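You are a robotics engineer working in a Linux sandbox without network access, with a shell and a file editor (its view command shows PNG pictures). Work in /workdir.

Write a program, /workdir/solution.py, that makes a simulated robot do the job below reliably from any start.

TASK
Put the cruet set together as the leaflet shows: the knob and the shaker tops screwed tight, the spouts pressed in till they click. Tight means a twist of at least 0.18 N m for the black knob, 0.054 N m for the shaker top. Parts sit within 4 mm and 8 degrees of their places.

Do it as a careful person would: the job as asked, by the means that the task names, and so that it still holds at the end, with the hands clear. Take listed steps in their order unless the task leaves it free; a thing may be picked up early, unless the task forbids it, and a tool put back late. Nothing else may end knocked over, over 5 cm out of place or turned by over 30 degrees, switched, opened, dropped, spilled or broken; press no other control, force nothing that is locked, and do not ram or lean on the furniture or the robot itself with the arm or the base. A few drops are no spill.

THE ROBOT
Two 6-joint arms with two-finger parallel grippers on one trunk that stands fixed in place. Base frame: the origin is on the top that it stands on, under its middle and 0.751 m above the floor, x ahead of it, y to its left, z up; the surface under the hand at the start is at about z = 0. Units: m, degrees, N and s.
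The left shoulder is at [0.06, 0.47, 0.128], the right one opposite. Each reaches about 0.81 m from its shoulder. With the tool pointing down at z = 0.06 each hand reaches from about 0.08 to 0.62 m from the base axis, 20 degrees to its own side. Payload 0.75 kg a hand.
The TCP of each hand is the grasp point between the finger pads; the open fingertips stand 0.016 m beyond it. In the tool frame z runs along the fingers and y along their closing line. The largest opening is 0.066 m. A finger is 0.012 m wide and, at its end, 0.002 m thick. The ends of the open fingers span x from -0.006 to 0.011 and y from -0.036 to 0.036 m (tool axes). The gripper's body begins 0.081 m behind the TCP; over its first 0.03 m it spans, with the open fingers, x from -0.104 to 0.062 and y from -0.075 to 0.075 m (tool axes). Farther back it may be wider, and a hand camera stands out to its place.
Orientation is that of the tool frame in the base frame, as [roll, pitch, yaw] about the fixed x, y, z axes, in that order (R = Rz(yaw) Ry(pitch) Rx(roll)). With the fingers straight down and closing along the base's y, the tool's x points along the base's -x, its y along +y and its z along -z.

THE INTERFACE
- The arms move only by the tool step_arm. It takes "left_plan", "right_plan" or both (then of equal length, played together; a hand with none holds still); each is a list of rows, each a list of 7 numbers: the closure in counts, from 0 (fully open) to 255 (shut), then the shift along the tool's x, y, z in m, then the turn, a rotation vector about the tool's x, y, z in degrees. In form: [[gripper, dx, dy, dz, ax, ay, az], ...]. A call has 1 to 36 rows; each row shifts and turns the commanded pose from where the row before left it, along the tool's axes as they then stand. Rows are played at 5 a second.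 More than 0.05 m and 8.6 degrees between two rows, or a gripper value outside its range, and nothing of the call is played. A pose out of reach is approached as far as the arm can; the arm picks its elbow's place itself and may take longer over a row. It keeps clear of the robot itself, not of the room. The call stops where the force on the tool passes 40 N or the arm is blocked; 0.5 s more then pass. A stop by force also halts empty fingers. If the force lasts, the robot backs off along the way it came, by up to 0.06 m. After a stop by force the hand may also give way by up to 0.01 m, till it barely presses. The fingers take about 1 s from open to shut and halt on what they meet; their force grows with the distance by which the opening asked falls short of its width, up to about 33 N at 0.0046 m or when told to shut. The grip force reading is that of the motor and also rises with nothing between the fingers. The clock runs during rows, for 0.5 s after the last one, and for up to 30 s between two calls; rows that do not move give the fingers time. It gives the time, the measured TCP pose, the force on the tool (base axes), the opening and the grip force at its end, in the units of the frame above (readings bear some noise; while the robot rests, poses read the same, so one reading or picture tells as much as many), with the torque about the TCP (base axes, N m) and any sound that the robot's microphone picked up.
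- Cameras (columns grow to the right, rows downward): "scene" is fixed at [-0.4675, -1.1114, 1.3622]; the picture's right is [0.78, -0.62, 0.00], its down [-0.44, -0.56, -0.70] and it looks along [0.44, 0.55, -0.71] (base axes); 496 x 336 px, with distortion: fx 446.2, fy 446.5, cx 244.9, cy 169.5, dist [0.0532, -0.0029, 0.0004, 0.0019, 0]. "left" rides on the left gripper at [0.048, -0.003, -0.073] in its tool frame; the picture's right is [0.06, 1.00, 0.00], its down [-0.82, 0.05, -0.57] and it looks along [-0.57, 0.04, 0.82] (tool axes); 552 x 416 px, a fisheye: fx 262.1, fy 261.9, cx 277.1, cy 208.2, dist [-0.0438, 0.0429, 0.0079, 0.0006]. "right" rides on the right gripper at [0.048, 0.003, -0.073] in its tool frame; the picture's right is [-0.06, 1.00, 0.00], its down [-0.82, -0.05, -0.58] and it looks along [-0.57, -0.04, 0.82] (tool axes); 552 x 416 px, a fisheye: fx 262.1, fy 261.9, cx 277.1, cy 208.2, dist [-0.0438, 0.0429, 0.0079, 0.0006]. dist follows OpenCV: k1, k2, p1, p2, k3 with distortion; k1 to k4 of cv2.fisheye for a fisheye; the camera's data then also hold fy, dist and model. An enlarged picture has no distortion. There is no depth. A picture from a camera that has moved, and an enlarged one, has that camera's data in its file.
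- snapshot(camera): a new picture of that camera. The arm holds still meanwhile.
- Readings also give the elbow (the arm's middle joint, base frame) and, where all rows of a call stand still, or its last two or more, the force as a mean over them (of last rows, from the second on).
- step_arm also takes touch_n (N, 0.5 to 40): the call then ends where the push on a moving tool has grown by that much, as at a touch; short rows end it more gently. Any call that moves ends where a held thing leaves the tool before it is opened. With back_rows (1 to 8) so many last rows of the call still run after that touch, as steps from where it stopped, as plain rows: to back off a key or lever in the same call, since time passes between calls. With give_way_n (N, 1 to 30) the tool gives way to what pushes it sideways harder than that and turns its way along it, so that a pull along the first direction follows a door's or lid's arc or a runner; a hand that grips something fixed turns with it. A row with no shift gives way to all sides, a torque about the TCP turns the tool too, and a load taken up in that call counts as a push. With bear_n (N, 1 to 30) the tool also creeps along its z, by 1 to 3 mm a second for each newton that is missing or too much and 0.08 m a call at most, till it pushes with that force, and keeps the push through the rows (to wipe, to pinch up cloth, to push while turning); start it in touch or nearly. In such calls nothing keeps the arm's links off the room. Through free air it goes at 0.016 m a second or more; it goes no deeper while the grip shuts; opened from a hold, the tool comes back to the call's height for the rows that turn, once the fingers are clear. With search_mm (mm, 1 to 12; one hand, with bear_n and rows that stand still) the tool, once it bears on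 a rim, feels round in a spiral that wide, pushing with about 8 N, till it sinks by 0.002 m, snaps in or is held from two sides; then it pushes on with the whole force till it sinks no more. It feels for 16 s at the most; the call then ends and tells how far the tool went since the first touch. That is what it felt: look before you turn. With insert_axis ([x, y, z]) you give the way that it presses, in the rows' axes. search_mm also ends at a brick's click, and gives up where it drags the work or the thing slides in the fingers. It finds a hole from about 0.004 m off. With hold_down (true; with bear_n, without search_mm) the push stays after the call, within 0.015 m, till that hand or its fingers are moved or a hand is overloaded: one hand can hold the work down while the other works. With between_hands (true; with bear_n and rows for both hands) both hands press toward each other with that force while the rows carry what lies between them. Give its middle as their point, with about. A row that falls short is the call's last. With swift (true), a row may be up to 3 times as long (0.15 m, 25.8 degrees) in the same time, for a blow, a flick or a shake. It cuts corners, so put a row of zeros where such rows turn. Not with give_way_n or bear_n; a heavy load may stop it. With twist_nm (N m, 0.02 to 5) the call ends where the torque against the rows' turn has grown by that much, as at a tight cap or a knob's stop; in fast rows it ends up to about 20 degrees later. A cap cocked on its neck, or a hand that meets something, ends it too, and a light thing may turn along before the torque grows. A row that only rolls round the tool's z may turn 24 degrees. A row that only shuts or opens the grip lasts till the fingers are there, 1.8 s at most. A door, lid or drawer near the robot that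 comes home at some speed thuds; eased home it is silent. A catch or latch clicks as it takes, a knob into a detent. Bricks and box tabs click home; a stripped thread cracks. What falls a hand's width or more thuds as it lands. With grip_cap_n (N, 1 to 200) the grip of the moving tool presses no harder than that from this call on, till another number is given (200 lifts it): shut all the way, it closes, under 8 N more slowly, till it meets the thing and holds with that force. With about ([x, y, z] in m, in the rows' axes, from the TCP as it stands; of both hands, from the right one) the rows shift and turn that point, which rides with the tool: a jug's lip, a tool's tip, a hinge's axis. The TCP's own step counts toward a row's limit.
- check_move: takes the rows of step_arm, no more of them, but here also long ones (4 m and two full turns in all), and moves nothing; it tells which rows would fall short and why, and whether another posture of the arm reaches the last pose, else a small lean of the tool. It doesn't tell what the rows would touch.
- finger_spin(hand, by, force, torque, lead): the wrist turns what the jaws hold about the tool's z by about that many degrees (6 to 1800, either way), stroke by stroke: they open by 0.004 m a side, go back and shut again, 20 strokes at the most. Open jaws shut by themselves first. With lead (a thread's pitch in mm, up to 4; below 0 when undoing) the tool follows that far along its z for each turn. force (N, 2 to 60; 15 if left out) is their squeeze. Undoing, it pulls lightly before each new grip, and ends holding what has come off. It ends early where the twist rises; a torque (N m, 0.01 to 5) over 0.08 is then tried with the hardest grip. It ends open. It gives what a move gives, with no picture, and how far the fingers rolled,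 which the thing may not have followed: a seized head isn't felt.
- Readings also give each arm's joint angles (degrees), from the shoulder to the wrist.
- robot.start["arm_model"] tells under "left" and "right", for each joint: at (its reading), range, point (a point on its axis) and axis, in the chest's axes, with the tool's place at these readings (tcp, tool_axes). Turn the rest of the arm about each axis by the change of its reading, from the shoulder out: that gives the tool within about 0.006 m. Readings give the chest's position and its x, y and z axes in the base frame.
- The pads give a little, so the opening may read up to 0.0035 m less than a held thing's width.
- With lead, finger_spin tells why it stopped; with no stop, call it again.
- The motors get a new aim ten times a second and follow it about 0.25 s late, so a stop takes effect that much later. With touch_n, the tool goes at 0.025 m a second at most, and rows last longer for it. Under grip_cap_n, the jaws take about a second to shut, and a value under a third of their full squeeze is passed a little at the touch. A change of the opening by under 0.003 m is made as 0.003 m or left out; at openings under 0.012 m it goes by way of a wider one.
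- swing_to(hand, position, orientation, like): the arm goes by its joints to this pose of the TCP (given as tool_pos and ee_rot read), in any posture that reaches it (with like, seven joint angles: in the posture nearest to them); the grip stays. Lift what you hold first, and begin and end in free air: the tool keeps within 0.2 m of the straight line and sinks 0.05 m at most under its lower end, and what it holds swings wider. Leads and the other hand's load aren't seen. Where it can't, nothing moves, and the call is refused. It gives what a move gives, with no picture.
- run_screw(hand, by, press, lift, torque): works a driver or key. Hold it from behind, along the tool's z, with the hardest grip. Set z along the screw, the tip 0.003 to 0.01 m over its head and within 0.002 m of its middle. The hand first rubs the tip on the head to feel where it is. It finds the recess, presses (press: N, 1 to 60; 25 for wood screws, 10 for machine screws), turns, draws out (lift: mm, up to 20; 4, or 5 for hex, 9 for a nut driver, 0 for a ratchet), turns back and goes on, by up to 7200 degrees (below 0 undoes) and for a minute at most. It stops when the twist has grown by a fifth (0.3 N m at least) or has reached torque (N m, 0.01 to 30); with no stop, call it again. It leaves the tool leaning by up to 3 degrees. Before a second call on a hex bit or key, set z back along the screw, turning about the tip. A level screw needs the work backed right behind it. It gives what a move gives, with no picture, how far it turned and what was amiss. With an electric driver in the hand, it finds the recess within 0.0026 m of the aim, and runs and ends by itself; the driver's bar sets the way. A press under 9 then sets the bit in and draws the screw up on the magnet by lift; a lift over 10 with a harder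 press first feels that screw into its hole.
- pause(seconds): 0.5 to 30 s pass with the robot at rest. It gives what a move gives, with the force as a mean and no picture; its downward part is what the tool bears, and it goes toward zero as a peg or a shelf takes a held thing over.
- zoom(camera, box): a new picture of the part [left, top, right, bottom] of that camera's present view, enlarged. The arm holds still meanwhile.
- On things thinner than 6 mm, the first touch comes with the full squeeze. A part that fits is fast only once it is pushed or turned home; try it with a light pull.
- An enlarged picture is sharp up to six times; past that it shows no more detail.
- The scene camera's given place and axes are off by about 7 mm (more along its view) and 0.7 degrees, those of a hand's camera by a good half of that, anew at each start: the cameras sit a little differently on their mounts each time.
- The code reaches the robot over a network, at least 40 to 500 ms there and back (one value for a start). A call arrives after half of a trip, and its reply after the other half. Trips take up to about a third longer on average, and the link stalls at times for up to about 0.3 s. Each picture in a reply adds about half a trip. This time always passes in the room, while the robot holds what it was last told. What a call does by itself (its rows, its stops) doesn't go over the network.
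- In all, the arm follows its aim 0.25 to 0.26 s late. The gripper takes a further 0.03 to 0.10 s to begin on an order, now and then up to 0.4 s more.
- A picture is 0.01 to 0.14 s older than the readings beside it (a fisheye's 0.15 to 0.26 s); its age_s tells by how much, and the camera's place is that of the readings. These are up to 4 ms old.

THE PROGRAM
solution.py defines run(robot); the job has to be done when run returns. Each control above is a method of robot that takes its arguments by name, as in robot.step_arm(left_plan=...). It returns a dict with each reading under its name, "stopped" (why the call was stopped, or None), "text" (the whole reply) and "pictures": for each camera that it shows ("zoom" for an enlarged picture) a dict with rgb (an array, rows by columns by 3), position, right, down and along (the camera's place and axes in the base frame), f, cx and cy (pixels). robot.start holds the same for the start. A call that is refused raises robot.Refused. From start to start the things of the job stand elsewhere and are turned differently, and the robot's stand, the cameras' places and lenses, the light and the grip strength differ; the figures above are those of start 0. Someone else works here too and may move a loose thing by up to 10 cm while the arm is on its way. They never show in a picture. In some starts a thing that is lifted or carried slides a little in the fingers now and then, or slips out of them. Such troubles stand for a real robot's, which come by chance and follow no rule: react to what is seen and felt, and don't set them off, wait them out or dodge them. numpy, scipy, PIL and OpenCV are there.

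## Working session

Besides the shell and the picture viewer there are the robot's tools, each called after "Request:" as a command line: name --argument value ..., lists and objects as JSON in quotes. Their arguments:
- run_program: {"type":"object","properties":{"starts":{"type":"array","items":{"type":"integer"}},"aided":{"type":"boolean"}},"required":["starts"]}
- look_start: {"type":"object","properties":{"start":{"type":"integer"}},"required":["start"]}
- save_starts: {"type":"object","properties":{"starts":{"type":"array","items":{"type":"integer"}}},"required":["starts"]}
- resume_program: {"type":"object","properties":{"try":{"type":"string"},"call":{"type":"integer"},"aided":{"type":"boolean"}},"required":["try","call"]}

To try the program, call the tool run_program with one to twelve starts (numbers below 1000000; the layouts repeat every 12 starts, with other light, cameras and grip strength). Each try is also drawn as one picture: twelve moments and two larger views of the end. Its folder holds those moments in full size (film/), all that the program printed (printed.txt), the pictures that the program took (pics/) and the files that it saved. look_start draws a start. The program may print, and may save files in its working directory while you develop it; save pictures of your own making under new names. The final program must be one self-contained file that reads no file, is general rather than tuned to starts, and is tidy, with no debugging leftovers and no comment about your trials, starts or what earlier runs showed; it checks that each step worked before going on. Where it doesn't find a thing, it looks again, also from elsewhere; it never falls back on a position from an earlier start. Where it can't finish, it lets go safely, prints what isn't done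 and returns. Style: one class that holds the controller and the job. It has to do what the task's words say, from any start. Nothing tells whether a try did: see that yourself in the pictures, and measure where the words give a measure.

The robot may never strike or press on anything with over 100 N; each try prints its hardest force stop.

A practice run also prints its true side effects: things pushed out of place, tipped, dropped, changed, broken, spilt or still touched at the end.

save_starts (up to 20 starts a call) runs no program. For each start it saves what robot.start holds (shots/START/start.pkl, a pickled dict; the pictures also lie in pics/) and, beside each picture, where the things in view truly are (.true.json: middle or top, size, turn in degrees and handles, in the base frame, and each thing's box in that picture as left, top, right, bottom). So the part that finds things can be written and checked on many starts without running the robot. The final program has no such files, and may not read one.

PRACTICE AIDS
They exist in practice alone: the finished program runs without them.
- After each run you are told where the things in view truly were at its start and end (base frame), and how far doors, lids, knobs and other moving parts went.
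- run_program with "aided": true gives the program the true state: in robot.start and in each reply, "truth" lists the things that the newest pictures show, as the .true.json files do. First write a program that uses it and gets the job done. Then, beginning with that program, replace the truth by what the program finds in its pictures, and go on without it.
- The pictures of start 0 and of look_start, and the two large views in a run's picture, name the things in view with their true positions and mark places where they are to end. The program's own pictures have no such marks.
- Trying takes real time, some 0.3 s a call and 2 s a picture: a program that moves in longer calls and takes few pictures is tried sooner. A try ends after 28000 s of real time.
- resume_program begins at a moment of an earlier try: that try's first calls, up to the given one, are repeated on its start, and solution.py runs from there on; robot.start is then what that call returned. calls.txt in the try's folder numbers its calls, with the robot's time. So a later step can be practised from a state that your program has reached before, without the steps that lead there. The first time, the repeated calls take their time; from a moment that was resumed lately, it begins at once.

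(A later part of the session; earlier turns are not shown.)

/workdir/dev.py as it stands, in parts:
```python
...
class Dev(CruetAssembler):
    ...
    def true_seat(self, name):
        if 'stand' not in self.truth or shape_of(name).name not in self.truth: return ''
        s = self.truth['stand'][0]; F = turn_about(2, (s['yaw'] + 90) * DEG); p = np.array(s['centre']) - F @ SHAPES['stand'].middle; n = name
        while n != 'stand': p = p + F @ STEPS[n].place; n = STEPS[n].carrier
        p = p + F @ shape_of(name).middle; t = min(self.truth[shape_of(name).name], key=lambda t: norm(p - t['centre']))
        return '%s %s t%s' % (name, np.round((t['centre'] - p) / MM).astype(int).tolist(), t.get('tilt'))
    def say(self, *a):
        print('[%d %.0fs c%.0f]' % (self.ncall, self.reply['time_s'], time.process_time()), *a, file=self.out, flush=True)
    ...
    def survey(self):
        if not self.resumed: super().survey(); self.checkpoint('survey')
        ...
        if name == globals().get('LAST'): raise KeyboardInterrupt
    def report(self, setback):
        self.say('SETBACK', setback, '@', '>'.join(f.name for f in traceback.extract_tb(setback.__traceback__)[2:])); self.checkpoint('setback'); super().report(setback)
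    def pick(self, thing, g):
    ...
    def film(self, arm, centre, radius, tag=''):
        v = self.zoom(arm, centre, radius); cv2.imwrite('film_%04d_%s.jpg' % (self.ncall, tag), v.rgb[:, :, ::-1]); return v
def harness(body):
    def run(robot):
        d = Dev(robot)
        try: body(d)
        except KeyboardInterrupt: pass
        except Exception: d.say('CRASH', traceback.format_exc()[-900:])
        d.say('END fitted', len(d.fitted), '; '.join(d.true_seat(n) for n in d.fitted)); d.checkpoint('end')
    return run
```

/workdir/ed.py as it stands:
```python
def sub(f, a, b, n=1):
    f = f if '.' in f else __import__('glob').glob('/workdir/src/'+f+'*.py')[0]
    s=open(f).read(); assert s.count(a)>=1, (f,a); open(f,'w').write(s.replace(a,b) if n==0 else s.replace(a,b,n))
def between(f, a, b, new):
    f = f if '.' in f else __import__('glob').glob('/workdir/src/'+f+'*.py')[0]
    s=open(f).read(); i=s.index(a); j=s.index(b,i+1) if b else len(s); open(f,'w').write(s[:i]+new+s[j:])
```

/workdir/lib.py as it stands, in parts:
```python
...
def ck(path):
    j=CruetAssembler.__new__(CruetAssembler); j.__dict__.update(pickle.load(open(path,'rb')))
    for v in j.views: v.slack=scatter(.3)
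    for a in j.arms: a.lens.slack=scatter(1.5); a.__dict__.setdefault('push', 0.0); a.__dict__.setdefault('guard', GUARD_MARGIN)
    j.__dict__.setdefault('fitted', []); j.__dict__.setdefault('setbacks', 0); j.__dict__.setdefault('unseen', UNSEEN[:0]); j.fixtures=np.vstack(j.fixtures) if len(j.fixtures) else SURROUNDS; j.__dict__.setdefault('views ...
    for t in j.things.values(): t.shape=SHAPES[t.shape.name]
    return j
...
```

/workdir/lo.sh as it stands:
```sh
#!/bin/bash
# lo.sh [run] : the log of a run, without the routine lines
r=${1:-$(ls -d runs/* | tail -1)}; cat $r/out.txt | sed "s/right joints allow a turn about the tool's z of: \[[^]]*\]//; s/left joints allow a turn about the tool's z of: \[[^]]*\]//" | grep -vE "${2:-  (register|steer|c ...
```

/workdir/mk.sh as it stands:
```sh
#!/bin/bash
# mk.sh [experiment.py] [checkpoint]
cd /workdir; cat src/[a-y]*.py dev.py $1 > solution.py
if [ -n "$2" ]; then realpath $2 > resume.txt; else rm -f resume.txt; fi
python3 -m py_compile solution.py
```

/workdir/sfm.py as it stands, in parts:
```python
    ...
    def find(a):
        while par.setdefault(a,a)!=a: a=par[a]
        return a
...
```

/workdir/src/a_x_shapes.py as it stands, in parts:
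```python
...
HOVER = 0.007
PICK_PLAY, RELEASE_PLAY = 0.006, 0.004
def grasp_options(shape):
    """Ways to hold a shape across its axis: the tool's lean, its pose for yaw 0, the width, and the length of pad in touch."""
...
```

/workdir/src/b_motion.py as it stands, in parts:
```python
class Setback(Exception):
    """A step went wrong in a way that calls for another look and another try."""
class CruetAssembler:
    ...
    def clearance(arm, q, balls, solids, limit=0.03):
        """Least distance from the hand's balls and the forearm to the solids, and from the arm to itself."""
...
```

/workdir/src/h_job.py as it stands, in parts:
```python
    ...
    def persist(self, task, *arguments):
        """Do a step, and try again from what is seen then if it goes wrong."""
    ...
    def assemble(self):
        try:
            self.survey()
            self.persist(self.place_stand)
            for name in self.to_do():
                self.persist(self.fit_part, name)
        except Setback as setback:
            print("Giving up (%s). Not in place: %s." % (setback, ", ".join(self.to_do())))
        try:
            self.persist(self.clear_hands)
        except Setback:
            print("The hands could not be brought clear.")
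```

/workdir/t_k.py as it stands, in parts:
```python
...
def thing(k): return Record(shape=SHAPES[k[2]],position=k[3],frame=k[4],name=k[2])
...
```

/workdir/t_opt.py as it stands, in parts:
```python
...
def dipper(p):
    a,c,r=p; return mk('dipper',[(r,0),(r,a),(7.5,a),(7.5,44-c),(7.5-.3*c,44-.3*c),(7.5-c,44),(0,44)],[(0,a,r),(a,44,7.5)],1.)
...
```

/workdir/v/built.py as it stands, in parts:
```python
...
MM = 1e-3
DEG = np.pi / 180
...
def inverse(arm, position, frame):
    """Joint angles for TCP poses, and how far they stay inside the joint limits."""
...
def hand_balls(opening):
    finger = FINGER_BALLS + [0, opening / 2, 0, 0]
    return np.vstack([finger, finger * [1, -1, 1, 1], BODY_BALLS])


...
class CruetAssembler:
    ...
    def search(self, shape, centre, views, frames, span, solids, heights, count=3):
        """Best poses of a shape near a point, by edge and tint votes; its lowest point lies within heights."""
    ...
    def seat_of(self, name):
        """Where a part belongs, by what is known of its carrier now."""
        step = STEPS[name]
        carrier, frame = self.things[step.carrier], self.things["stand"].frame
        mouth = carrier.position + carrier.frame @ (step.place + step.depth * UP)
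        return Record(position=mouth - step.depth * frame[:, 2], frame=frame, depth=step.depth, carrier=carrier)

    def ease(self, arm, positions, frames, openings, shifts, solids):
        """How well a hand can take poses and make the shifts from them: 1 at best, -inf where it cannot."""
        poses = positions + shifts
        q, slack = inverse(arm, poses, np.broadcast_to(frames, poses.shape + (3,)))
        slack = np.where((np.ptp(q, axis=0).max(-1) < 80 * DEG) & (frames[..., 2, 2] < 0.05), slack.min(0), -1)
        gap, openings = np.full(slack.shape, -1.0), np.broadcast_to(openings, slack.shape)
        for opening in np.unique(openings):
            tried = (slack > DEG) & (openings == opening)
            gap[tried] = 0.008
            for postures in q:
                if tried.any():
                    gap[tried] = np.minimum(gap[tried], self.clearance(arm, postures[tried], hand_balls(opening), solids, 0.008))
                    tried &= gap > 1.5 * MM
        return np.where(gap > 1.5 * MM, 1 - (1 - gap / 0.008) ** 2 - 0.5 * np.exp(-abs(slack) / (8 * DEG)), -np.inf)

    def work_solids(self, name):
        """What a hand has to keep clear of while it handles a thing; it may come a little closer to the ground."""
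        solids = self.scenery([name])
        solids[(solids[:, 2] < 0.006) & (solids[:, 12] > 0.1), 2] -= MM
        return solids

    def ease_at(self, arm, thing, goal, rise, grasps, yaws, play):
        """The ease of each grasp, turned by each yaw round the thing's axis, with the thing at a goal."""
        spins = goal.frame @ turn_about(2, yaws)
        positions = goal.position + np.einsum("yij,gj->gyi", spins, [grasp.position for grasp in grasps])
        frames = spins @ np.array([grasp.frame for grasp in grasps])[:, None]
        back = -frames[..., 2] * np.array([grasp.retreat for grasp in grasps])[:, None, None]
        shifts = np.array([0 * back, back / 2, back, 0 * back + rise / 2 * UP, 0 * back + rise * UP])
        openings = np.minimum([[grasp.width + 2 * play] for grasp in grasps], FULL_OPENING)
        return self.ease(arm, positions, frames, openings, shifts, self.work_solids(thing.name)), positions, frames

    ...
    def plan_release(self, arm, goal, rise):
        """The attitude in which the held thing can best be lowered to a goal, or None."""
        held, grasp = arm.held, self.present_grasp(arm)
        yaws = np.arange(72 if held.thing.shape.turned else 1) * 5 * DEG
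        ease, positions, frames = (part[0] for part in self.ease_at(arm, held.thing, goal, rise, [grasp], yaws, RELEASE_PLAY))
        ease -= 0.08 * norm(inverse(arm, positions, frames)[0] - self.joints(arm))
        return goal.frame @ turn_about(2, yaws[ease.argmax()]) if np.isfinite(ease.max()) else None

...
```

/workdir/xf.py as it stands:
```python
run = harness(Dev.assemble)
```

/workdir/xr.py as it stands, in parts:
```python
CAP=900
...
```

```bash
cd /workdir; ./lo.sh "" "  (register|steer|check_gr|check_grip|reach_for|sight_in|width) " | cut -c1-150 | head -90
```

```text
[882 1644s c1] ===== pot 0
[886 1653s c2]    inspect set merit 0.49 lead 0.00 sup 0.68 d [ 1.   1.9 -0.1] tilt 0 
[890 1664s c4]    inspect pot merit 0.73 lead 0.08 sup 0.90 d [0.9 0.4 0.2] tilt 90 TRUE [2.6 1.1 0.2] tilt 90
[890 1664s c4]   handover right -75 h 17 -> (0, 48, array([ 217.4, -134. ,  194.1]))
[890 1664s c4] pick pot right lean -75 h 17 touch 11 merit 1.14 at [ 464.4 -247.9   18. ] z [-2.5 -0.1 -9.7]
[901 1685s c5]   handover right -75 h 17 -> (0, 48, array([274.4,  44.9, 240.8]))
[925 1738s c8]   lower to 25.7 short -1.2 off [-0.7  0.7] F [0.0, 0.3, 0.4]
[926 1739s c8]   lower to 15.6 short -0.7 off [-0.2 -0. ] F [0.1, -1.0, 1.8]
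[927 1741s c8]   lower to 5.8 short -2.2 off [-0.6  1.2] F [-0.9, 0.3, 0.2]
[928 1742s c8]   lower to -2.5 short 2.6 off [-0.1  0.4] F [-0.1, 1.4, 9.4]
[931 1744s c8]    seen_height pot sup 0.84 n 50 d [0.1 0.7 0.5] rot [ 0.  -0.1 -0. ] sh [0.4] sd [0.8 0.5 0.4]
[931 1744s c8]   seen height 0.5
[931 1744s c8] DONE pot pot [0, 0, 0] t0
[931 1744s c8] ===== liner 0
[935 1756s c10]    inspect set merit 0.52 lead 0.00 sup 0.69 d [0.8 0.9 0.3] tilt 0 
[939 1765s c11]    inspect liner merit 0.77 lead 0.07 sup 0.89 d [-2.  -0.8 -0.4] tilt 0 TRUE [4.1 1.5 0.8] tilt 0
[939 1765s c11] pick liner left lean 0 h 49 touch 10 merit 2.11 at [252.9 209.5   9. ] z [ -0.  -0. -10.]
[947 1777s c12]   handover left 0 h 49 -> None
[947 1777s c12]   handover left 0 h 49 -> None
[947 1777s c12] PARK liner
[953 1787s c13] SETBACK the liner cannot be put in place as it was held @ fit_part>fetch
[958 1797s c13] ===== liner 1
[962 1805s c14]    inspect set merit 0.49 lead 0.00 sup 0.68 d [-0.6  0.5  0.8] tilt 0 
[966 1813s c16]    inspect liner merit 0.74 lead 0.06 sup 0.91 d [-0.9 -0.5 -0.5] tilt 0 TRUE [3.7 1.8 1.3] tilt 0
[966 1813s c16] pick liner left lean 0 h 49 touch 10 merit 2.20 at [210.3 311.2   9.2] z [ -0.  -0. -10.]
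[974 1824s c16]   handover left 0 h 49 -> None
[974 1824s c17]   handover left 0 h 49 -> (-60, 22, array([198.1, -40.7, 210.6]))
[987 1855s c18]   handover right -60 h 22 -> (0, 56, array([ 180.6, -127.2,  161.9]))
[1011 1908s c21]   lower to 36.7 short -0.1 off [-0.1  0.4] F [0.0, 0.1, 1.1]
[1020 1918s c21]   pressed False sank 35.2 to 1.4 9
[1023 1920s c21]    seen_height liner sup 0.86 n 57 d [-0.4  0.8  1.1] rot [-0.2 -0.  -0. ] sh [0.2] sd [0.8 0.6 0.3]
[1023 1920s c21]   seen height 1.1
[1023 1920s c21] DONE liner liner [0, 2, 1] t0
[1023 1920s c21] ===== lid 0
[1028 1939s c24]    inspect set merit 0.48 lead 0.00 sup 0.65 d [ 1.   0.7 -0.2] tilt 0 
[1032 1948s c25]    inspect lid merit 0.70 lead 0.45 sup 0.89 d [-0.5  1.4 -1.1] tilt 1 TRUE [2.8 0.1 1.1] tilt 0
[1032 1948s c25] pick lid left lean 0 h 12 touch 8 merit 2.52 at [202.2 167.9   8.7] z [ -0.  -0. -10.]
[1051 1986s c27]   lower to 1.8 short 1.0 off [0.1 0.2] F [2.2, -7.2, 0.0]
[1056 1993s c27]   pressed False sank 3.2 to -0.4 5
[1059 1996s c27]    seen_height lid sup 0.93 n 57 d [0.  0.3 1.5] rot [-0.2 -0.1  0. ] sh [0.8] sd [0.5 0.9 0.5]
[1059 1996s c27]   seen height 1.5
[1059 1996s c27] DONE lid lid [0, 2, 1] t0
[1059 1996s c27] ===== dipper 0
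[1064 2013s c31]    inspect set merit 0.52 lead 0.00 sup 0.74 d [ 0.5 -0.1  0.1] tilt 0 
[1068 2021s c32]    inspect dipper merit 0.68 lead 0.68 sup 0.90 d [ 0.9 -0.3 -0.8] tilt 1 TRUE [ 2.2 -0.4  1.1] tilt 0
[1068 2021s c33] pick dipper right lean -15 h 38 touch 10 merit 2.64 at [ 216.8 -339.6   27.8] z [-2.2 -1.4 -9.7]
[1091 2068s c37]   lower to 20.8 short 0.4 off [ 0.2 -0.3] F [0.0, 1.0, 1.1]
[1092 2070s c37]   lower to 15.5 short 0.2 off [-0.4 -0.8] F [-0.1, 0.3, 1.3]
[1100 2079s c37]   pressed False sank 16.2 to -0.5 8
[1103 2082s c37]    seen_height dipper sup 0.85 n 34 d [-0.8 -0.6  0.4] rot [ 0.2 -0.3  0. ] sh [0.1] sd [0.6 0.9 0.5]
[1103 2082s c37]   seen height 0.4
[1103 2082s c37] DONE dipper dipper [-2, 1, 1] t0
[1110 2104s c38] END fitted 18 rack [0, -1, 0] t0; stem [0, -1, -1] t0; collar [0, -1, 0] t0; knob [0, 0, 0] t0; oil [-2, 1, 0] t0; vinegar [2, -2, 0]
ck_0931_pot.pkl ck_0953_setback.pkl ck_1023_liner.pkl ck_1059_lid.pkl ck_1103_dipper.pkl ck_1110_end.pkl 
```

```bash
cd /workdir; ls runs/041_start0/film | tail -5; python3 -c "
import cv2;im=cv2.imread('runs/041_start0/film.png');print(im.shape)"
```

```text
07_1928s.png
08_2031s.png
09_2031s.png
10_2104s.png
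11_2104s.png
(1000, 1280, 3)
```

View /workdir/runs/041_start0/film.png

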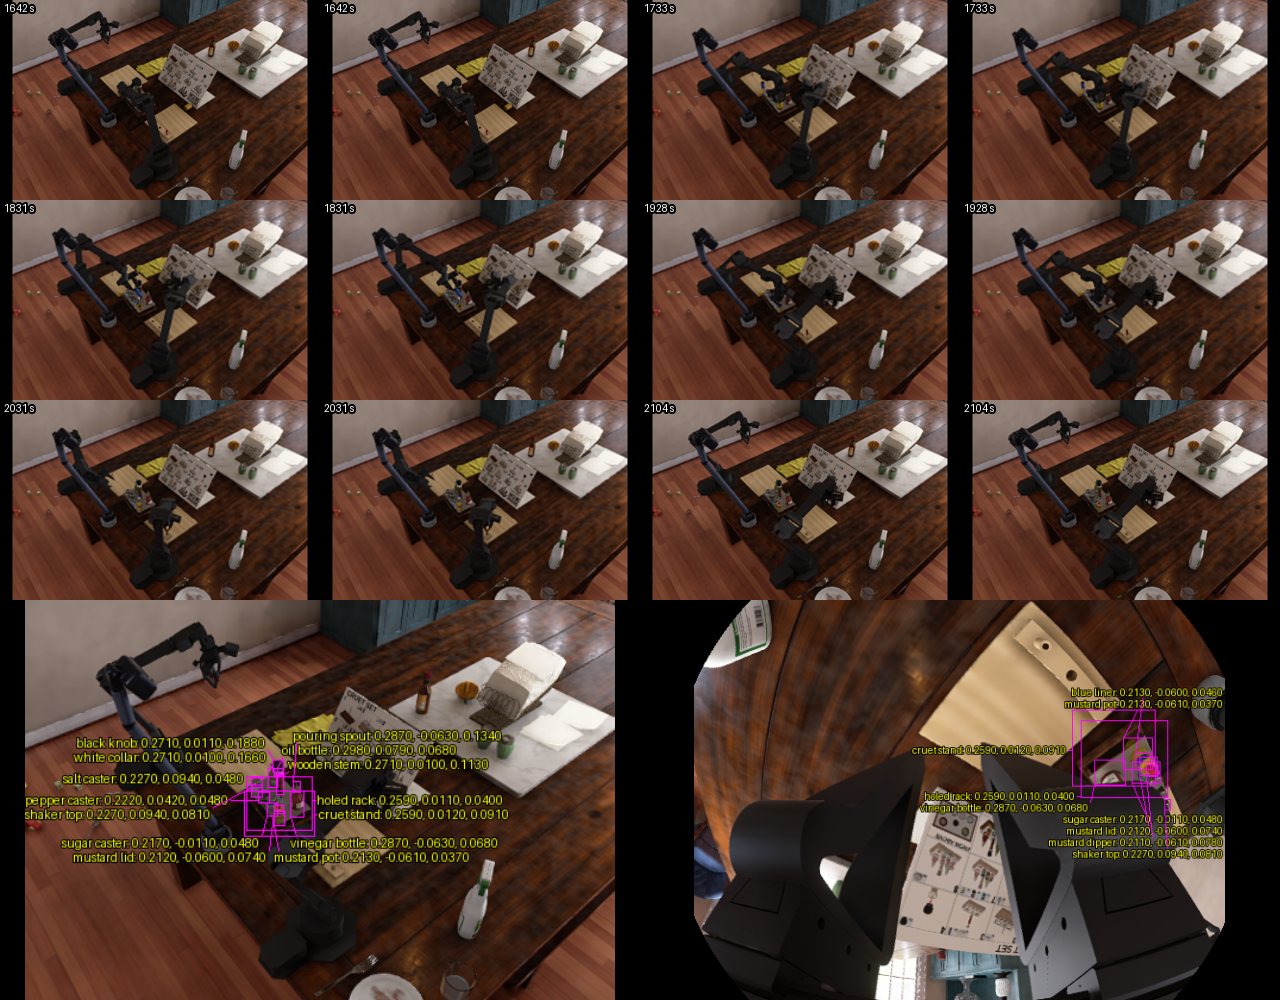

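```bash
cd /workdir; sed -i 's/    for v in j.views: v.slack=scatter(.3)/    j.__dict__.setdefault("views", [])\n&/' lib.py; cat > t1.py <<'E'
from lib import *
j=ck('runs/041_start0/ck_0931_pot.pkl')
print([(n,(j.things[n].position/MM).round()) for n in ('stand','pot','sugar','knob')], np.arctan2(j.things['stand'].frame[1,0],j.things['stand'].frame[0,0])/DEG)
for name in ('liner',):
  th=j.things[name]; seat=j.seat_of(name); yaws=np.arange(72)*5*DEG
  for arm in j.arms:
    for g in grasp_options(th.shape):
        if abs(g.lean)>45 or g.height<.045: continue
        e,pos,fr=(x[0] for x in j.ease_at(arm,th,seat,seat.depth+HOVER,[g],yaws,RELEASE_PLAY))
        if np.isfinite(e.max()):
            k=e.argmax(); q,s=inverse(arm,pos[k],fr[k]); 
            gap=j.clearance(arm,q[None],hand_balls(g.width+.008),j.work_solids(name),.02)[0]
            print(arm.name,g.lean,'h%.0f t%.0f'%(g.height/MM,g.touch/MM),'ease %.2f n %d yaw %d slack %.0f gap %.1f'%(e.max(),np.isfinite(e).sum(),k*5,s/DEG,gap/MM))
E
python3 t1.py
```

```text
[('stand', array([267.,   9.,  -0.])), ('pot', array([210., -64.,  14.])), ('sugar', array([215., -12.,  14.])), ('knob', array([267.,   9., 171.]))] -5.374224436581155
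left -45 h56 t6 ease 0.50 n 3 yaw 200 slack 13 gap 3.0
left -30 h56 t8 ease 0.36 n 3 yaw 200 slack 17 gap 2.2
left -15 h56 t9 ease 0.26 n 3 yaw 200 slack 20 gap 1.7
left -15 h49 t10 ease 0.36 n 6 yaw 190 slack 23 gap 1.9
left 0 h56 t9 ease 0.52 n 21 yaw 250 slack 21 gap 3.4
left 0 h49 t10 ease 0.41 n 20 yaw 250 slack 20 gap 2.6
left 15 h56 t9 ease 0.24 n 2 yaw 25 slack 18 gap 2.0
left 15 h49 t10 ease 0.35 n 5 yaw 10 slack 23 gap 1.8
left 30 h56 t10 ease 0.35 n 3 yaw 20 slack 18 gap 2.2
left 45 h56 t7 ease 0.48 n 3 yaw 20 slack 14 gap 2.9
right -45 h56 t6 ease 0.71 n 18 yaw 210 slack 32 gap 3.8
right -30 h56 t8 ease 0.59 n 17 yaw 210 slack 32 gap 2.9
right -15 h56 t9 ease 0.57 n 13 yaw 215 slack 39 gap 2.8
right -15 h49 t10 ease 0.43 n 15 yaw 195 slack 46 gap 2.0
right 0 h56 t9 ease 0.66 n 19 yaw 120 slack 47 gap 3.4
right 0 h49 t10 ease 0.54 n 18 yaw 120 slack 47 gap 2.6
right 15 h56 t9 ease 0.54 n 3 yaw 90 slack 35 gap 2.6
right 15 h49 t10 ease 0.41 n 6 yaw 15 slack 46 gap 1.8
right 30 h56 t10 ease 0.52 n 19 yaw 25 slack 36 gap 2.5
right 45 h56 t7 ease 0.63 n 18 yaw 25 slack 36 gap 3.2
```

```bash
cd /workdir; python3 - <<'E'
from ed import *
between('e_','    def ease(self','    def work_solids','''    def ease(self, arm, positions, frames, openings, shifts, solids, spare):
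        """How well a hand can take poses and make the shifts from them: 1 at best, -inf without so much room to spare."""
        poses = positions + shifts
        q, slack = inverse(arm, poses, np.broadcast_to(frames, poses.shape + (3,)))
        slack = np.where((np.ptp(q, axis=0).max(-1) < 80 * DEG) & (frames[..., 2, 2] < 0.05), slack.min(0), -1)
        gap, openings = np.full(slack.shape, -1.0), np.broadcast_to(openings, slack.shape)
        for opening in np.unique(openings):
            tried = (slack > spare / MM * DEG) & (openings == opening)
            gap[tried] = 0.008
            for postures in q:
                if tried.any():
                    gap[tried] = np.minimum(gap[tried], self.clearance(arm, postures[tried], hand_balls(opening), solids, 0.008))
                    tried &= gap > spare
        return np.where(gap > spare, 1 - (1 - gap / 0.008) ** 2 - 0.5 * np.exp(-abs(slack) / (8 * DEG)), -np.inf)

''')
sub('e_','grasps, yaws, play):','grasps, yaws, play, spare=1.5 * MM):')
sub('e_','self.work_solids(thing.name)), positions','self.work_solids(thing.name), spare), positions')
sub('e_','[grasp], yaws, RELEASE_PLAY))','[grasp], yaws, RELEASE_PLAY, 0))')
sub('h_','            self.survey()\n','            self.persist(self.survey)\n')
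sub('dev.py','''    def report(self, setback):''','''    def persist(self, task, *a):
        def guarded(*a):
            try: return task(*a)
            except Setback: raise
            except Exception as e: self.say('CRASH', traceback.format_exc()[-700:]); raise Setback('crash') from None
        return super().persist(guarded, *a)
    def report(self, setback):''')
sub('dev.py',"        d.say('END fitted', len(d.fitted), '; '.join(d.true_seat(n) for n in d.fitted))","        d.say('END fitted', len(d.fitted), '; '.join(s for s in map(d.true_seat, d.fitted) if re.search(r'[3-9]\\d*[],]|\\d\\d|t[4-9]', s[s.find('['):])))")
sub('dev.py',"""        self.say('SETBACK', setback, '@', '>'.join(f.name for f in traceback.extract_tb(setback.__traceback__)[2:]))""","""        self.say('SETBACK', setback, '@', '>'.join(f.name for f in traceback.extract_tb(setback.__traceback__)[3:]))""")
E
cat > sm.sh <<'E'
#!/bin/bash
# sm.sh RUN : the notable lines of all starts of a run
for r in $(ls -d runs/$1_* | sort -V); do echo "## $r"; grep -hE "${2:-SETBACK|STOP|SEARCH|WRONG|PARK|CRASH|Error|END|TIME CAP|SOUND.*(thud|crack)}" $r/out.txt | sed "s/\(right\|left\) joints allow a turn about the tool's z of: \[[^]]*\]//g" | cut -c1-${3:-170} | head -${4:-14}; done
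E
chmod +x sm.sh; ./mk.sh xf.py; rm -f keep_views; df -h /workdir | tail -1; free -m | head -2
```

```text
/dev/vda        252G  4.6G   77G   6% /
               total        used        free      shared  buff/cache   available
Mem:            3984         324        3568          13         319        3660
```

Request:
run_program --starts '[13,14,15,16,17,18]' --aided true

```text
start 13: the program ran to its end; ended at 2899 s after 1184 calls; force stops 4, the hardest at 65 N; side effects: none; picture: runs/042_start13/film.png
truly, at the start (base frame, m): cruet stand middle [0.335, -0.004, 0.091], turned -163.0 degrees; holed rack middle [0.376, 0.29, 0.036], turned -90.0 degrees; wooden stem middle [0.274, 0.39, 0.058], turned -90.0 degrees; white collar middle [0.269, 0.325, 0.015], turned -90.0 degrees; oil bottle middle [0.353, -0.172, 0.064], turned -134.0 degrees; vinegar bottle middle [0.418, -0.348, 0.064], turned 60.0 degrees; salt caster middle [0.271, -0.201, 0.044], turned 145.0 degrees; pepper caster middle [0.309, -0.27, 0.044], turned -90.0 degrees; sugar caster middle [0.299, -0.336, 0.044], turned -114.0 degrees; mustard pot middle [0.365, -0.278, 0.033], turned -49.0 degrees; blue liner middle [0.256, 0.185, 0.037], turned -23.0 degrees; mustard lid middle [0.171, 0.198, 0.013], turned -78.0 degrees; mustard dipper middle [0.219, -0.34, 0.05], turned -90.0 degrees; black knob middle [0.269, 0.26, 0.027], turned -90.0 degrees; pouring spout middle [0.177, -0.253, 0.022], turned -141.0 degrees; pouring spout middle [0.132, -0.282, 0.012], turned 179.0 degrees
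truly, at the end (base frame, m): cruet stand middle [0.251, 0.015, 0.091], turned -91.0 degrees; holed rack middle [0.251, 0.014, 0.04], turned -90.0 degrees; wooden stem middle [0.263, 0.015, 0.113], turned -72.0 degrees; white collar middle [0.263, 0.015, 0.166], turned -94.0 degrees; oil bottle middle [0.286, 0.083, 0.068], turned -105.0 degrees; salt caster middle [0.213, 0.093, 0.048], turned 131.0 degrees; pepper caster middle [0.212, 0.042, 0.048], turned -85.0 degrees; sugar caster middle [0.225, 0.374, 0.028], turned -166.0 degrees; mustard pot middle [0.365, -0.278, 0.033], turned -49.0 degrees; blue liner middle [0.231, 0.165, 0.024], turned -50.0 degrees; mustard lid middle [0.171, 0.198, 0.013], turned -78.0 degrees; mustard dipper middle [0.219, -0.34, 0.05], turned -90.0 degrees; black knob middle [0.263, 0.015, 0.188], turned 162.0 degrees; pouring spout middle [0.285, -0.055, 0.134], turned -132.0 degrees; shaker top middle [0.212, 0.042, 0.081], turned -44.0 degrees; shaker top middle [0.234, 0.336, 0.028], turned -166.0 degrees
Setback: the left arm was stopped: stopped in row 36 (left hand): the held thing left the tool; the commanded pose is now the measured one
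Setback: the left arm was stopped: stopped in row 5 (left hand): the held thing left the tool; the commanded pose is now the measured one
Setback: the right arm was stopped: stopped in row 5 (right hand): the held thing left the tool; the commanded pose is now the measured one
Setback: the left arm was stopped: stopped in row 8 (left hand): the arm was blocked (hand on the other arm); the commanded pose is now the measured one
Setback: the right arm was stopped: None
Setback: the top 3 does not go into its place
Setback: the left arm cannot move straight there
Setback: the top 3 cannot be seen over its place
Setback: the top 3 cannot be seen over its place
Giving up (too many setbacks). Not in place: top 3, pot, liner, lid, dipper.
Setback: the left arm was stopped: stopped in row 32 (left hand): the force on the tool passed its limit at 48 N (the readings are from after the stop); the commanded pose is now the measured one
Setback: the left arm was stopped: stopped in row 3 (left hand): the force on the tool passed its limit at 43 N (the readings are from after the stop); the commanded pose is now the measured one
Setback: the left arm was stopped: stopped in row 9 (left hand): the force on the tool passed its limit at 65 N (the readings are from after the stop); the commanded pose is now the measured one
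Setback: the left arm was stopped: stopped in row 4 (left hand): the force on the tool passed its limit at 58 N (the readings are from after the stop); the commanded pose is now the measured one

start 14: the program ran to its end; ended at 3098 s after 1320 calls; force stops 0; side effects: none; picture: runs/042_start14/film.png
truly, at the start (base frame, m): cruet stand middle [0.31, -0.005, 0.091], turned -91.0 degrees; holed rack middle [0.376, 0.29, 0.036], turned -90.0 degrees; wooden stem middle [0.274, 0.39, 0.058], turned -90.0 degrees; white collar middle [0.269, 0.325, 0.015], turned -90.0 degrees; oil bottle middle [0.429, -0.174, 0.064], turned -40.0 degrees; vinegar bottle middle [0.374, -0.46, 0.022], turned 4.0 degrees; salt caster middle [0.442, -0.348, 0.044], turned 52.0 degrees; pepper caster middle [0.309, -0.27, 0.044], turned -90.0 degrees; sugar caster middle [0.309, -0.345, 0.044], turned -90.0 degrees; mustard pot middle [0.343, -0.174, 0.033], turned 115.0 degrees; blue liner middle [0.245, 0.178, 0.037], turned 74.0 degrees; mustard lid middle [0.169, 0.148, 0.009], turned 55.0 degrees; mustard dipper middle [0.219, -0.34, 0.05], turned -90.0 degrees; black knob middle [0.269, 0.26, 0.027], turned -90.0 degrees; pouring spout middle [0.257, -0.276, 0.022], turned 69.0 degrees; pouring spout middle [0.146, -0.35, 0.012], turned 167.0 degrees
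truly, at the end (base frame, m): cruet stand middle [0.251, 0.004, 0.091], turned -90.0 degrees; holed rack middle [0.251, 0.004, 0.04], turned -89.0 degrees; wooden stem middle [0.263, 0.004, 0.113], turned 163.0 degrees; white collar middle [0.263, 0.004, 0.166], turned -152.0 degrees; oil bottle middle [0.283, 0.074, 0.068], turned 11.0 degrees; vinegar bottle middle [0.285, -0.065, 0.068], turned 64.0 degrees; salt caster middle [0.213, 0.083, 0.048], turned 139.0 degrees; pepper caster middle [0.27, -0.331, 0.028], turned -48.0 degrees; sugar caster middle [0.309, -0.345, 0.044], turned -90.0 degrees; mustard pot middle [0.343, -0.174, 0.033], turned 115.0 degrees; blue liner middle [0.245, 0.178, 0.037], turned 74.0 degrees; mustard lid middle [0.169, 0.148, 0.009], turned 55.0 degrees; mustard dipper middle [0.219, -0.34, 0.05], turned -90.0 degrees; black knob middle [0.263, 0.004, 0.188], turned -172.0 degrees; pouring spout middle [0.285, -0.065, 0.134], turned -79.0 degrees; pouring spout middle [0.283, 0.074, 0.134], turned -16.0 degrees
Setback: the rack does not go into its place
Setback: the collar is nowhere to be seen
Setback: the collar is nowhere to be seen
Setback: the collar is nowhere to be seen
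Setback: the left arm cannot move straight there
Setback: the right arm was stopped: None
Setback: the spout 1 cannot be put in place as it was held
Setback: the pepper is nowhere to be seen
Setback: there is no way to grip the pepper
Setback: there is no way to grip the pepper
Setback: there is no way to grip the pepper
Setback: there is no way to grip the pepper
Setback: there is no way to grip the pepper
Giving up (too many setbacks). Not in place: pepper, sugar, top 1, top 2, top 3, pot, liner, lid, dipper.

start 15: the program ran to its end; ended at 1200 s after 453 calls; force stops 0; side effects: none; picture: runs/042_start15/film.png
truly, at the start (base frame, m): cruet stand middle [0.277, -0.002, 0.091], turned -177.0 degrees; holed rack middle [0.376, 0.29, 0.036], turned -90.0 degrees; wooden stem middle [0.274, 0.39, 0.058], turned -90.0 degrees; white collar middle [0.261, 0.338, 0.015], turned 42.0 degrees; oil bottle middle [0.344, -0.281, 0.064], turned -106.0 degrees; vinegar bottle middle [0.399, -0.345, 0.064], turned -90.0 degrees; salt caster middle [0.33, -0.18, 0.044], turned -137.0 degrees; pepper caster middle [0.432, -0.258, 0.044], turned 62.0 degrees; sugar caster middle [0.131, -0.326, 0.018], turned -92.0 degrees; mustard pot middle [0.337, -0.36, 0.033], turned -9.0 degrees; blue liner middle [0.272, 0.204, 0.037], turned -39.0 degrees; mustard lid middle [0.21, 0.163, 0.018], turned 120.0 degrees; mustard dipper middle [0.219, -0.34, 0.05], turned -90.0 degrees; black knob middle [0.269, 0.26, 0.027], turned -90.0 degrees; pouring spout middle [0.169, -0.245, 0.013], turned -130.0 degrees; pouring spout middle [0.252, -0.21, 0.022], turned 87.0 degrees
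truly, at the end (base frame, m): cruet stand middle [0.249, 0.0, 0.091], turned -91.0 degrees; holed rack middle [0.455, 0.045, 0.026], turned -123.0 degrees; wooden stem middle [0.274, 0.39, 0.058], turned -90.0 degrees; white collar middle [0.261, 0.338, 0.015], turned 42.0 degrees; oil bottle middle [0.344, -0.281, 0.064], turned -106.0 degrees; vinegar bottle middle [0.399, -0.345, 0.064], turned -90.0 degrees; salt caster middle [0.33, -0.18, 0.044], turned -137.0 degrees; pepper caster middle [0.432, -0.258, 0.044], turned 62.0 degrees; sugar caster middle [0.131, -0.326, 0.018], turned -92.0 degrees; mustard pot middle [0.337, -0.36, 0.033], turned -9.0 degrees; blue liner middle [0.272, 0.204, 0.037], turned -39.0 degrees; mustard lid middle [0.21, 0.163, 0.018], turned 120.0 degrees; mustard dipper middle [0.219, -0.34, 0.05], turned -90.0 degrees; black knob middle [0.269, 0.26, 0.027], turned -90.0 degrees; pouring spout middle [0.169, -0.245, 0.013], turned -130.0 degrees; pouring spout middle [0.252, -0.21, 0.022], turned 87.0 degrees
Setback: the left arm was stopped: stopped in row 36 (left hand): the held thing left the tool; the commanded pose is now the measured one
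Setback: the rack was not gripped properly
Setback: the rack was not gripped properly
Setback: the rack was not gripped properly
Setback: the rack was not gripped properly
Setback: the rack was not gripped properly
Giving up (too many setbacks). Not in place: rack, stem, collar, knob, oil, vinegar, spout 1, spout 2, salt, pepper, sugar, top 1, top 2, top 3, pot, liner, lid, dipper.

start 16: the program ran to its end; ended at 1693 s after 670 calls; force stops 0; side effects: none; picture: runs/042_start16/film.png
truly, at the start (base frame, m): cruet stand middle [0.286, 0.013, 0.091], turned 90.0 degrees; holed rack middle [0.376, 0.29, 0.036], turned -90.0 degrees; wooden stem middle [0.274, 0.39, 0.058], turned -90.0 degrees; white collar middle [0.269, 0.325, 0.015], turned -90.0 degrees; oil bottle middle [0.416, -0.091, 0.022], turned -179.0 degrees; vinegar bottle middle [0.39, -0.459, 0.022], turned -2.0 degrees; salt caster middle [0.315, -0.171, 0.044], turned -46.0 degrees; pepper caster middle [0.309, -0.27, 0.044], turned -90.0 degrees; sugar caster middle [0.278, -0.352, 0.044], turned 51.0 degrees; mustard pot middle [0.337, -0.325, 0.033], turned -178.0 degrees; blue liner middle [0.25, 0.207, 0.037], turned 76.0 degrees; mustard lid middle [0.171, 0.145, 0.009], turned 139.0 degrees; mustard dipper middle [0.219, -0.34, 0.05], turned -90.0 degrees; black knob middle [0.269, 0.26, 0.027], turned -90.0 degrees; pouring spout middle [0.181, -0.246, 0.022], turned 82.0 degrees; pouring spout middle [0.116, -0.288, 0.012], turned -179.0 degrees
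truly, at the end (base frame, m): cruet stand middle [0.257, -0.001, 0.091], turned -90.0 degrees; holed rack middle [0.257, -0.001, 0.04], turned -90.0 degrees; wooden stem middle [0.274, 0.39, 0.058], turned -90.0 degrees; white collar middle [0.269, 0.325, 0.015], turned -90.0 degrees; oil bottle middle [0.416, -0.091, 0.022], turned -179.0 degrees; vinegar bottle middle [0.39, -0.459, 0.022], turned -2.0 degrees; salt caster middle [0.315, -0.171, 0.044], turned -46.0 degrees; pepper caster middle [0.309, -0.27, 0.044], turned -90.0 degrees; sugar caster middle [0.278, -0.352, 0.044], turned 51.0 degrees; mustard pot middle [0.337, -0.325, 0.033], turned -178.0 degrees; blue liner middle [0.25, 0.207, 0.037], turned 76.0 degrees; mustard lid middle [0.171, 0.145, 0.009], turned 139.0 degrees; mustard dipper middle [0.219, -0.34, 0.05], turned -90.0 degrees; black knob middle [0.269, 0.26, 0.027], turned -90.0 degrees; pouring spout middle [0.181, -0.246, 0.022], turned 82.0 degrees; pouring spout middle [0.116, -0.288, 0.012], turned -179.0 degrees
Setback: the stem is nowhere to be seen
Setback: the stem is nowhere to be seen
Setback: the stem is nowhere to be seen
Setback: the stem is nowhere to be seen
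Setback: the stem is nowhere to be seen
Setback: the stem is nowhere to be seen
Giving up (too many setbacks). Not in place: stem, collar, knob, oil, vinegar, spout 1, spout 2, salt, pepper, sugar, top 1, top 2, top 3, pot, liner, lid, dipper.

start 17: the program ran to its end; ended at 1480 s after 550 calls; force stops 0; side effects: none; picture: runs/042_start17/film.png
truly, at the start (base frame, m): cruet stand middle [0.227, -0.022, 0.091], turned -169.0 degrees; holed rack middle [0.376, 0.29, 0.036], turned -90.0 degrees; wooden stem middle [0.274, 0.39, 0.058], turned -90.0 degrees; white collar middle [0.237, 0.431, 0.012], turned 90.0 degrees; oil bottle middle [0.445, -0.17, 0.064], turned 165.0 degrees; vinegar bottle middle [0.533, -0.403, 0.022], turned -117.0 degrees; salt caster middle [0.292, -0.195, 0.044], turned -110.0 degrees; pepper caster middle [0.309, -0.27, 0.044], turned -90.0 degrees; sugar caster middle [0.141, -0.275, 0.034], turned -10.0 degrees; mustard pot middle [0.369, -0.335, 0.033], turned -15.0 degrees; blue liner middle [0.211, 0.112, 0.014], turned 0.0 degrees; mustard lid middle [0.192, 0.199, 0.018], turned 73.0 degrees; mustard dipper middle [0.219, -0.34, 0.05], turned -90.0 degrees; black knob middle [0.269, 0.26, 0.027], turned -90.0 degrees; pouring spout middle [0.264, -0.359, 0.022], turned -16.0 degrees; pouring spout middle [0.16, -0.345, 0.011], turned 147.0 degrees
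truly, at the end (base frame, m): cruet stand middle [0.227, -0.022, 0.091], turned -169.0 degrees; holed rack middle [0.376, 0.29, 0.036], turned -90.0 degrees; wooden stem middle [0.274, 0.39, 0.058], turned -90.0 degrees; white collar middle [0.237, 0.431, 0.012], turned 90.0 degrees; oil bottle middle [0.445, -0.17, 0.064], turned 165.0 degrees; vinegar bottle middle [0.533, -0.403, 0.022], turned -117.0 degrees; salt caster middle [0.292, -0.195, 0.044], turned -110.0 degrees; pepper caster middle [0.309, -0.27, 0.044], turned -90.0 degrees; sugar caster middle [0.141, -0.275, 0.034], turned -10.0 degrees; mustard pot middle [0.369, -0.335, 0.033], turned -15.0 degrees; blue liner middle [0.211, 0.112, 0.014], turned 0.0 degrees; mustard lid middle [0.192, 0.199, 0.018], turned 73.0 degrees; mustard dipper middle [0.219, -0.34, 0.05], turned -90.0 degrees; black knob middle [0.269, 0.26, 0.027], turned -90.0 degrees; pouring spout middle [0.264, -0.359, 0.022], turned -16.0 degrees; pouring spout middle [0.16, -0.345, 0.011], turned 147.0 degrees
Setback: the stand is nowhere to be seen
Setback: the stand is nowhere to be seen
Setback: the stand is nowhere to be seen
Setback: the stand is nowhere to be seen
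Setback: the stand is nowhere to be seen
Setback: the stand is nowhere to be seen
Giving up (too many setbacks). Not in place: rack, stem, collar, knob, oil, vinegar, spout 1, spout 2, salt, pepper, sugar, top 1, top 2, top 3, pot, liner, lid, dipper.

start 18: the program ran to its end; ended at 2581 s after 1273 calls; force stops 0; side effects: none; picture: runs/042_start18/film.png
truly, at the start (base frame, m): cruet stand middle [0.309, 0.0, 0.091], turned -90.0 degrees; holed rack middle [0.376, 0.29, 0.036], turned -90.0 degrees; wooden stem middle [0.274, 0.39, 0.058], turned -90.0 degrees; white collar middle [0.258, 0.282, 0.015], turned -91.0 degrees; oil bottle middle [0.434, -0.208, 0.064], turned 3.0 degrees; vinegar bottle middle [0.437, -0.372, 0.064], turned -140.0 degrees; salt caster middle [0.287, -0.2, 0.044], turned -105.0 degrees; pepper caster middle [0.345, -0.254, 0.044], turned 169.0 degrees; sugar caster middle [0.303, -0.339, 0.044], turned -94.0 degrees; mustard pot middle [0.399, -0.271, 0.033], turned -94.0 degrees; blue liner middle [0.274, 0.19, 0.037], turned -90.0 degrees; mustard lid middle [0.185, 0.204, 0.018], turned -39.0 degrees; mustard dipper middle [0.214, -0.327, 0.05], turned -94.0 degrees; black knob middle [0.173, 0.121, 0.017], turned -8.0 degrees; pouring spout middle [0.136, -0.262, 0.012], turned 11.0 degrees; pouring spout middle [0.249, -0.324, 0.022], turned 76.0 degrees
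truly, at the end (base frame, m): cruet stand middle [0.275, 0.021, 0.091], turned -89.0 degrees; holed rack middle [0.275, 0.021, 0.04], turned -89.0 degrees; wooden stem middle [0.287, 0.022, 0.113], turned 165.0 degrees; white collar middle [0.286, 0.022, 0.166], turned -171.0 degrees; oil bottle middle [0.307, 0.091, 0.068], turned 38.0 degrees; vinegar bottle middle [0.309, -0.049, 0.068], turned 92.0 degrees; salt caster middle [0.235, 0.099, 0.048], turned 38.0 degrees; pepper caster middle [0.236, 0.047, 0.048], turned -4.0 degrees; sugar caster middle [0.236, -0.007, 0.048], turned 3.0 degrees; mustard pot middle [0.24, -0.056, 0.037], turned 18.0 degrees; blue liner middle [0.24, -0.055, 0.046], turned -155.0 degrees; mustard lid middle [0.24, -0.056, 0.074], turned -17.0 degrees; mustard dipper middle [0.241, -0.056, 0.078], turned -163.0 degrees; black knob middle [0.287, 0.021, 0.188], turned 91.0 degrees; pouring spout middle [0.309, -0.049, 0.134], turned 56.0 degrees; pouring spout middle [0.307, 0.091, 0.134], turned -152.0 degrees
Setback: the left arm cannot move straight there
```

```bash
cd /workdir; ./sm.sh 042
```

```text
## runs/042_start13
[85 232s c73] SEARCH ['spout 1', 'spout 2', 'salt']
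[193 517s c121] STOP step_arm drive carry stopped in row 36 (left hand): the held thing left the tool; the commanded pose is now the measured one |  stopped in row 36 (le
[193 517s c121] SETBACK the left arm was stopped: stopped in row 36 (left hand): the held thing left the tool; the commanded pose is now the measured one @ fit_part>line_
[210 556s c125] SEARCH ['rack']
[251 682s c152] STOP step_arm move_straight lift_out stopped in row 5 (left hand): the held thing left the tool; the commanded pose is now the measured one |  stopped in 
[251 682s c152] SETBACK the left arm was stopped: stopped in row 5 (left hand): the held thing left the tool; the commanded pose is now the measured one @ fit_part>fetch>
[708 1733s c217] STOP step_arm move_straight lift_out stopped in row 5 (right hand): the held thing left the tool; the commanded pose is now the measured one |  stopped i
[708 1733s c217] SETBACK the right arm was stopped: stopped in row 5 (right hand): the held thing left the tool; the commanded pose is now the measured one @ fit_part>fet
[1039 2488s c267] STOP step_arm swing swing stopped in row 8 (left hand): the arm was blocked (hand on the other arm); the commanded pose is now the measured one |  stops
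[1039 2488s c267] SETBACK the left arm was stopped: stopped in row 8 (left hand): the arm was blocked (hand on the other arm); the commanded pose is now the measured one 
[1052 2520s c271] STOP step_arm drive travel None | right hand out of reach, approached as far as the arm can: row 1 (row 1: the arm is stretched; short by 0.018 m and 2.
[1052 2520s c271] SETBACK the right arm was stopped: None @ fit_part>line_up>carry>travel>drive>follow
[1085 2619s c278] SETBACK the top 3 does not go into its place @ fit_part>start_thread>feed
[1098 2654s c282] SETBACK the left arm cannot move straight there @ fit_part>line_up>carry>move_straight>straight_path
## runs/042_start14
[129 326s c100] SEARCH ['collar', 'spout 2', 'salt', 'pepper']
[266 662s c158] SETBACK the rack does not go into its place @ fit_part>feed
[352 831s c172] SEARCH ['collar']
[421 1020s c207] SETBACK the collar is nowhere to be seen @ fit_part>locate
[429 1039s c210] SEARCH ['collar']
[484 1177s c232] SETBACK the collar is nowhere to be seen @ fit_part>locate
[491 1193s c234] SEARCH ['collar']
[552 1344s c260] SETBACK the collar is nowhere to be seen @ fit_part>locate
[560 1369s c263] SEARCH ['collar']
[655 1582s c284] SETBACK the left arm cannot move straight there @ fit_part>start_thread>release>move_straight>straight_path
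[912 2082s c312] STOP step_arm move_straight steer None | right hand out of reach, approached as far as the arm can: row 1 (row 1: the arm would meet the robot's body; sh
[912 2082s c312] SETBACK the right arm was stopped: None @ fit_part>fetch>pick>pick>reach_for>steer>steer>move_straight>follow
[932 2123s c317] PARK spout 1
[939 2144s c318] SETBACK the spout 1 cannot be put in place as it was held @ fit_part>fetch
## runs/042_start15
[81 218s c67] SEARCH ['stem', 'spout 2', 'salt', 'pepper']
[214 587s c145] STOP step_arm drive carry stopped in row 36 (left hand): the held thing left the tool; the commanded pose is now the measured one |  stopped in row 36 (le
[214 587s c145] SETBACK the left arm was stopped: stopped in row 36 (left hand): the held thing left the tool; the commanded pose is now the measured one @ fit_part>line_
[233 632s c150] SEARCH ['rack']
[294 799s c185] SETBACK the rack was not gripped properly @ fit_part>fetch>pick>pick>grip
[317 856s c191] SETBACK the rack was not gripped properly @ fit_part>fetch>pick>pick>grip
[339 913s c199] SEARCH ['rack']
[368 984s c213] SETBACK the rack was not gripped properly @ fit_part>fetch>pick>pick>grip
[390 1042s c221] SEARCH ['rack']
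[424 1128s c236] SETBACK the rack was not gripped properly @ fit_part>fetch>pick>pick>grip
[447 1186s c243] SETBACK the rack was not gripped properly @ fit_part>fetch>pick>pick>grip
[453 1200s c244] END fitted 0 
## runs/042_start16
[83 218s c65] SEARCH ['spout 2', 'salt']
[231 588s c120] SEARCH ['stem']
[304 764s c150] SETBACK the stem is nowhere to be seen @ fit_part>locate
[311 780s c152] SEARCH ['stem']
[368 918s c175] SETBACK the stem is nowhere to be seen @ fit_part>locate
[376 936s c177] SEARCH ['stem']
[443 1118s c210] SETBACK the stem is nowhere to be seen @ fit_part>locate
[453 1143s c213] SEARCH ['stem']
[519 1318s c243] SETBACK the stem is nowhere to be seen @ fit_part>locate
[525 1332s c245] SEARCH ['stem']
[593 1500s c273] SETBACK the stem is nowhere to be seen @ fit_part>locate
[601 1520s c275] SEARCH ['stem']
[666 1681s c301] SETBACK the stem is nowhere to be seen @ fit_part>locate
[670 1693s c302] END fitted 1 
## runs/042_start17
[93 242s c72] SEARCH ['spout 2', 'salt', 'pepper']
[168 454s c116] SEARCH ['stand']
[230 640s c157] SETBACK the stand is nowhere to be seen @ place_stand>locate
[231 643s c157] SEARCH ['stand']
[290 804s c191] SETBACK the stand is nowhere to be seen @ place_stand>locate
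[291 806s c191] SEARCH ['stand']
[371 1019s c239] SETBACK the stand is nowhere to be seen @ place_stand>locate
[373 1023s c239] SEARCH ['stand']
[435 1181s c276] SETBACK the stand is nowhere to be seen @ place_stand>locate
[436 1184s c276] SEARCH ['stand']
[500 1359s c314] SETBACK the stand is nowhere to be seen @ place_stand>locate
[501 1361s c315] SEARCH ['stand']
[547 1472s c333] SETBACK the stand is nowhere to be seen @ place_stand>locate
[550 1480s c334] END fitted 0 
## runs/042_start18
[63 155s c52] SEARCH ['spout 1', 'spout 2', 'salt']
[132 318s c80] PARK knob
[322 668s c108] SETBACK the left arm cannot move straight there @ fit_part>start_thread>release>move_straight>straight_path
[654 1300s c164] SEARCH ['salt']
[1273 2581s c270] END fitted 18 top 1 [-72, 219, -67] t20; top 2 [-73, 271, -67] t20; top 3 [-73, 323, -67] t20; liner [2, 3, 1] t0; dipper [3, 2, 1] t0
```

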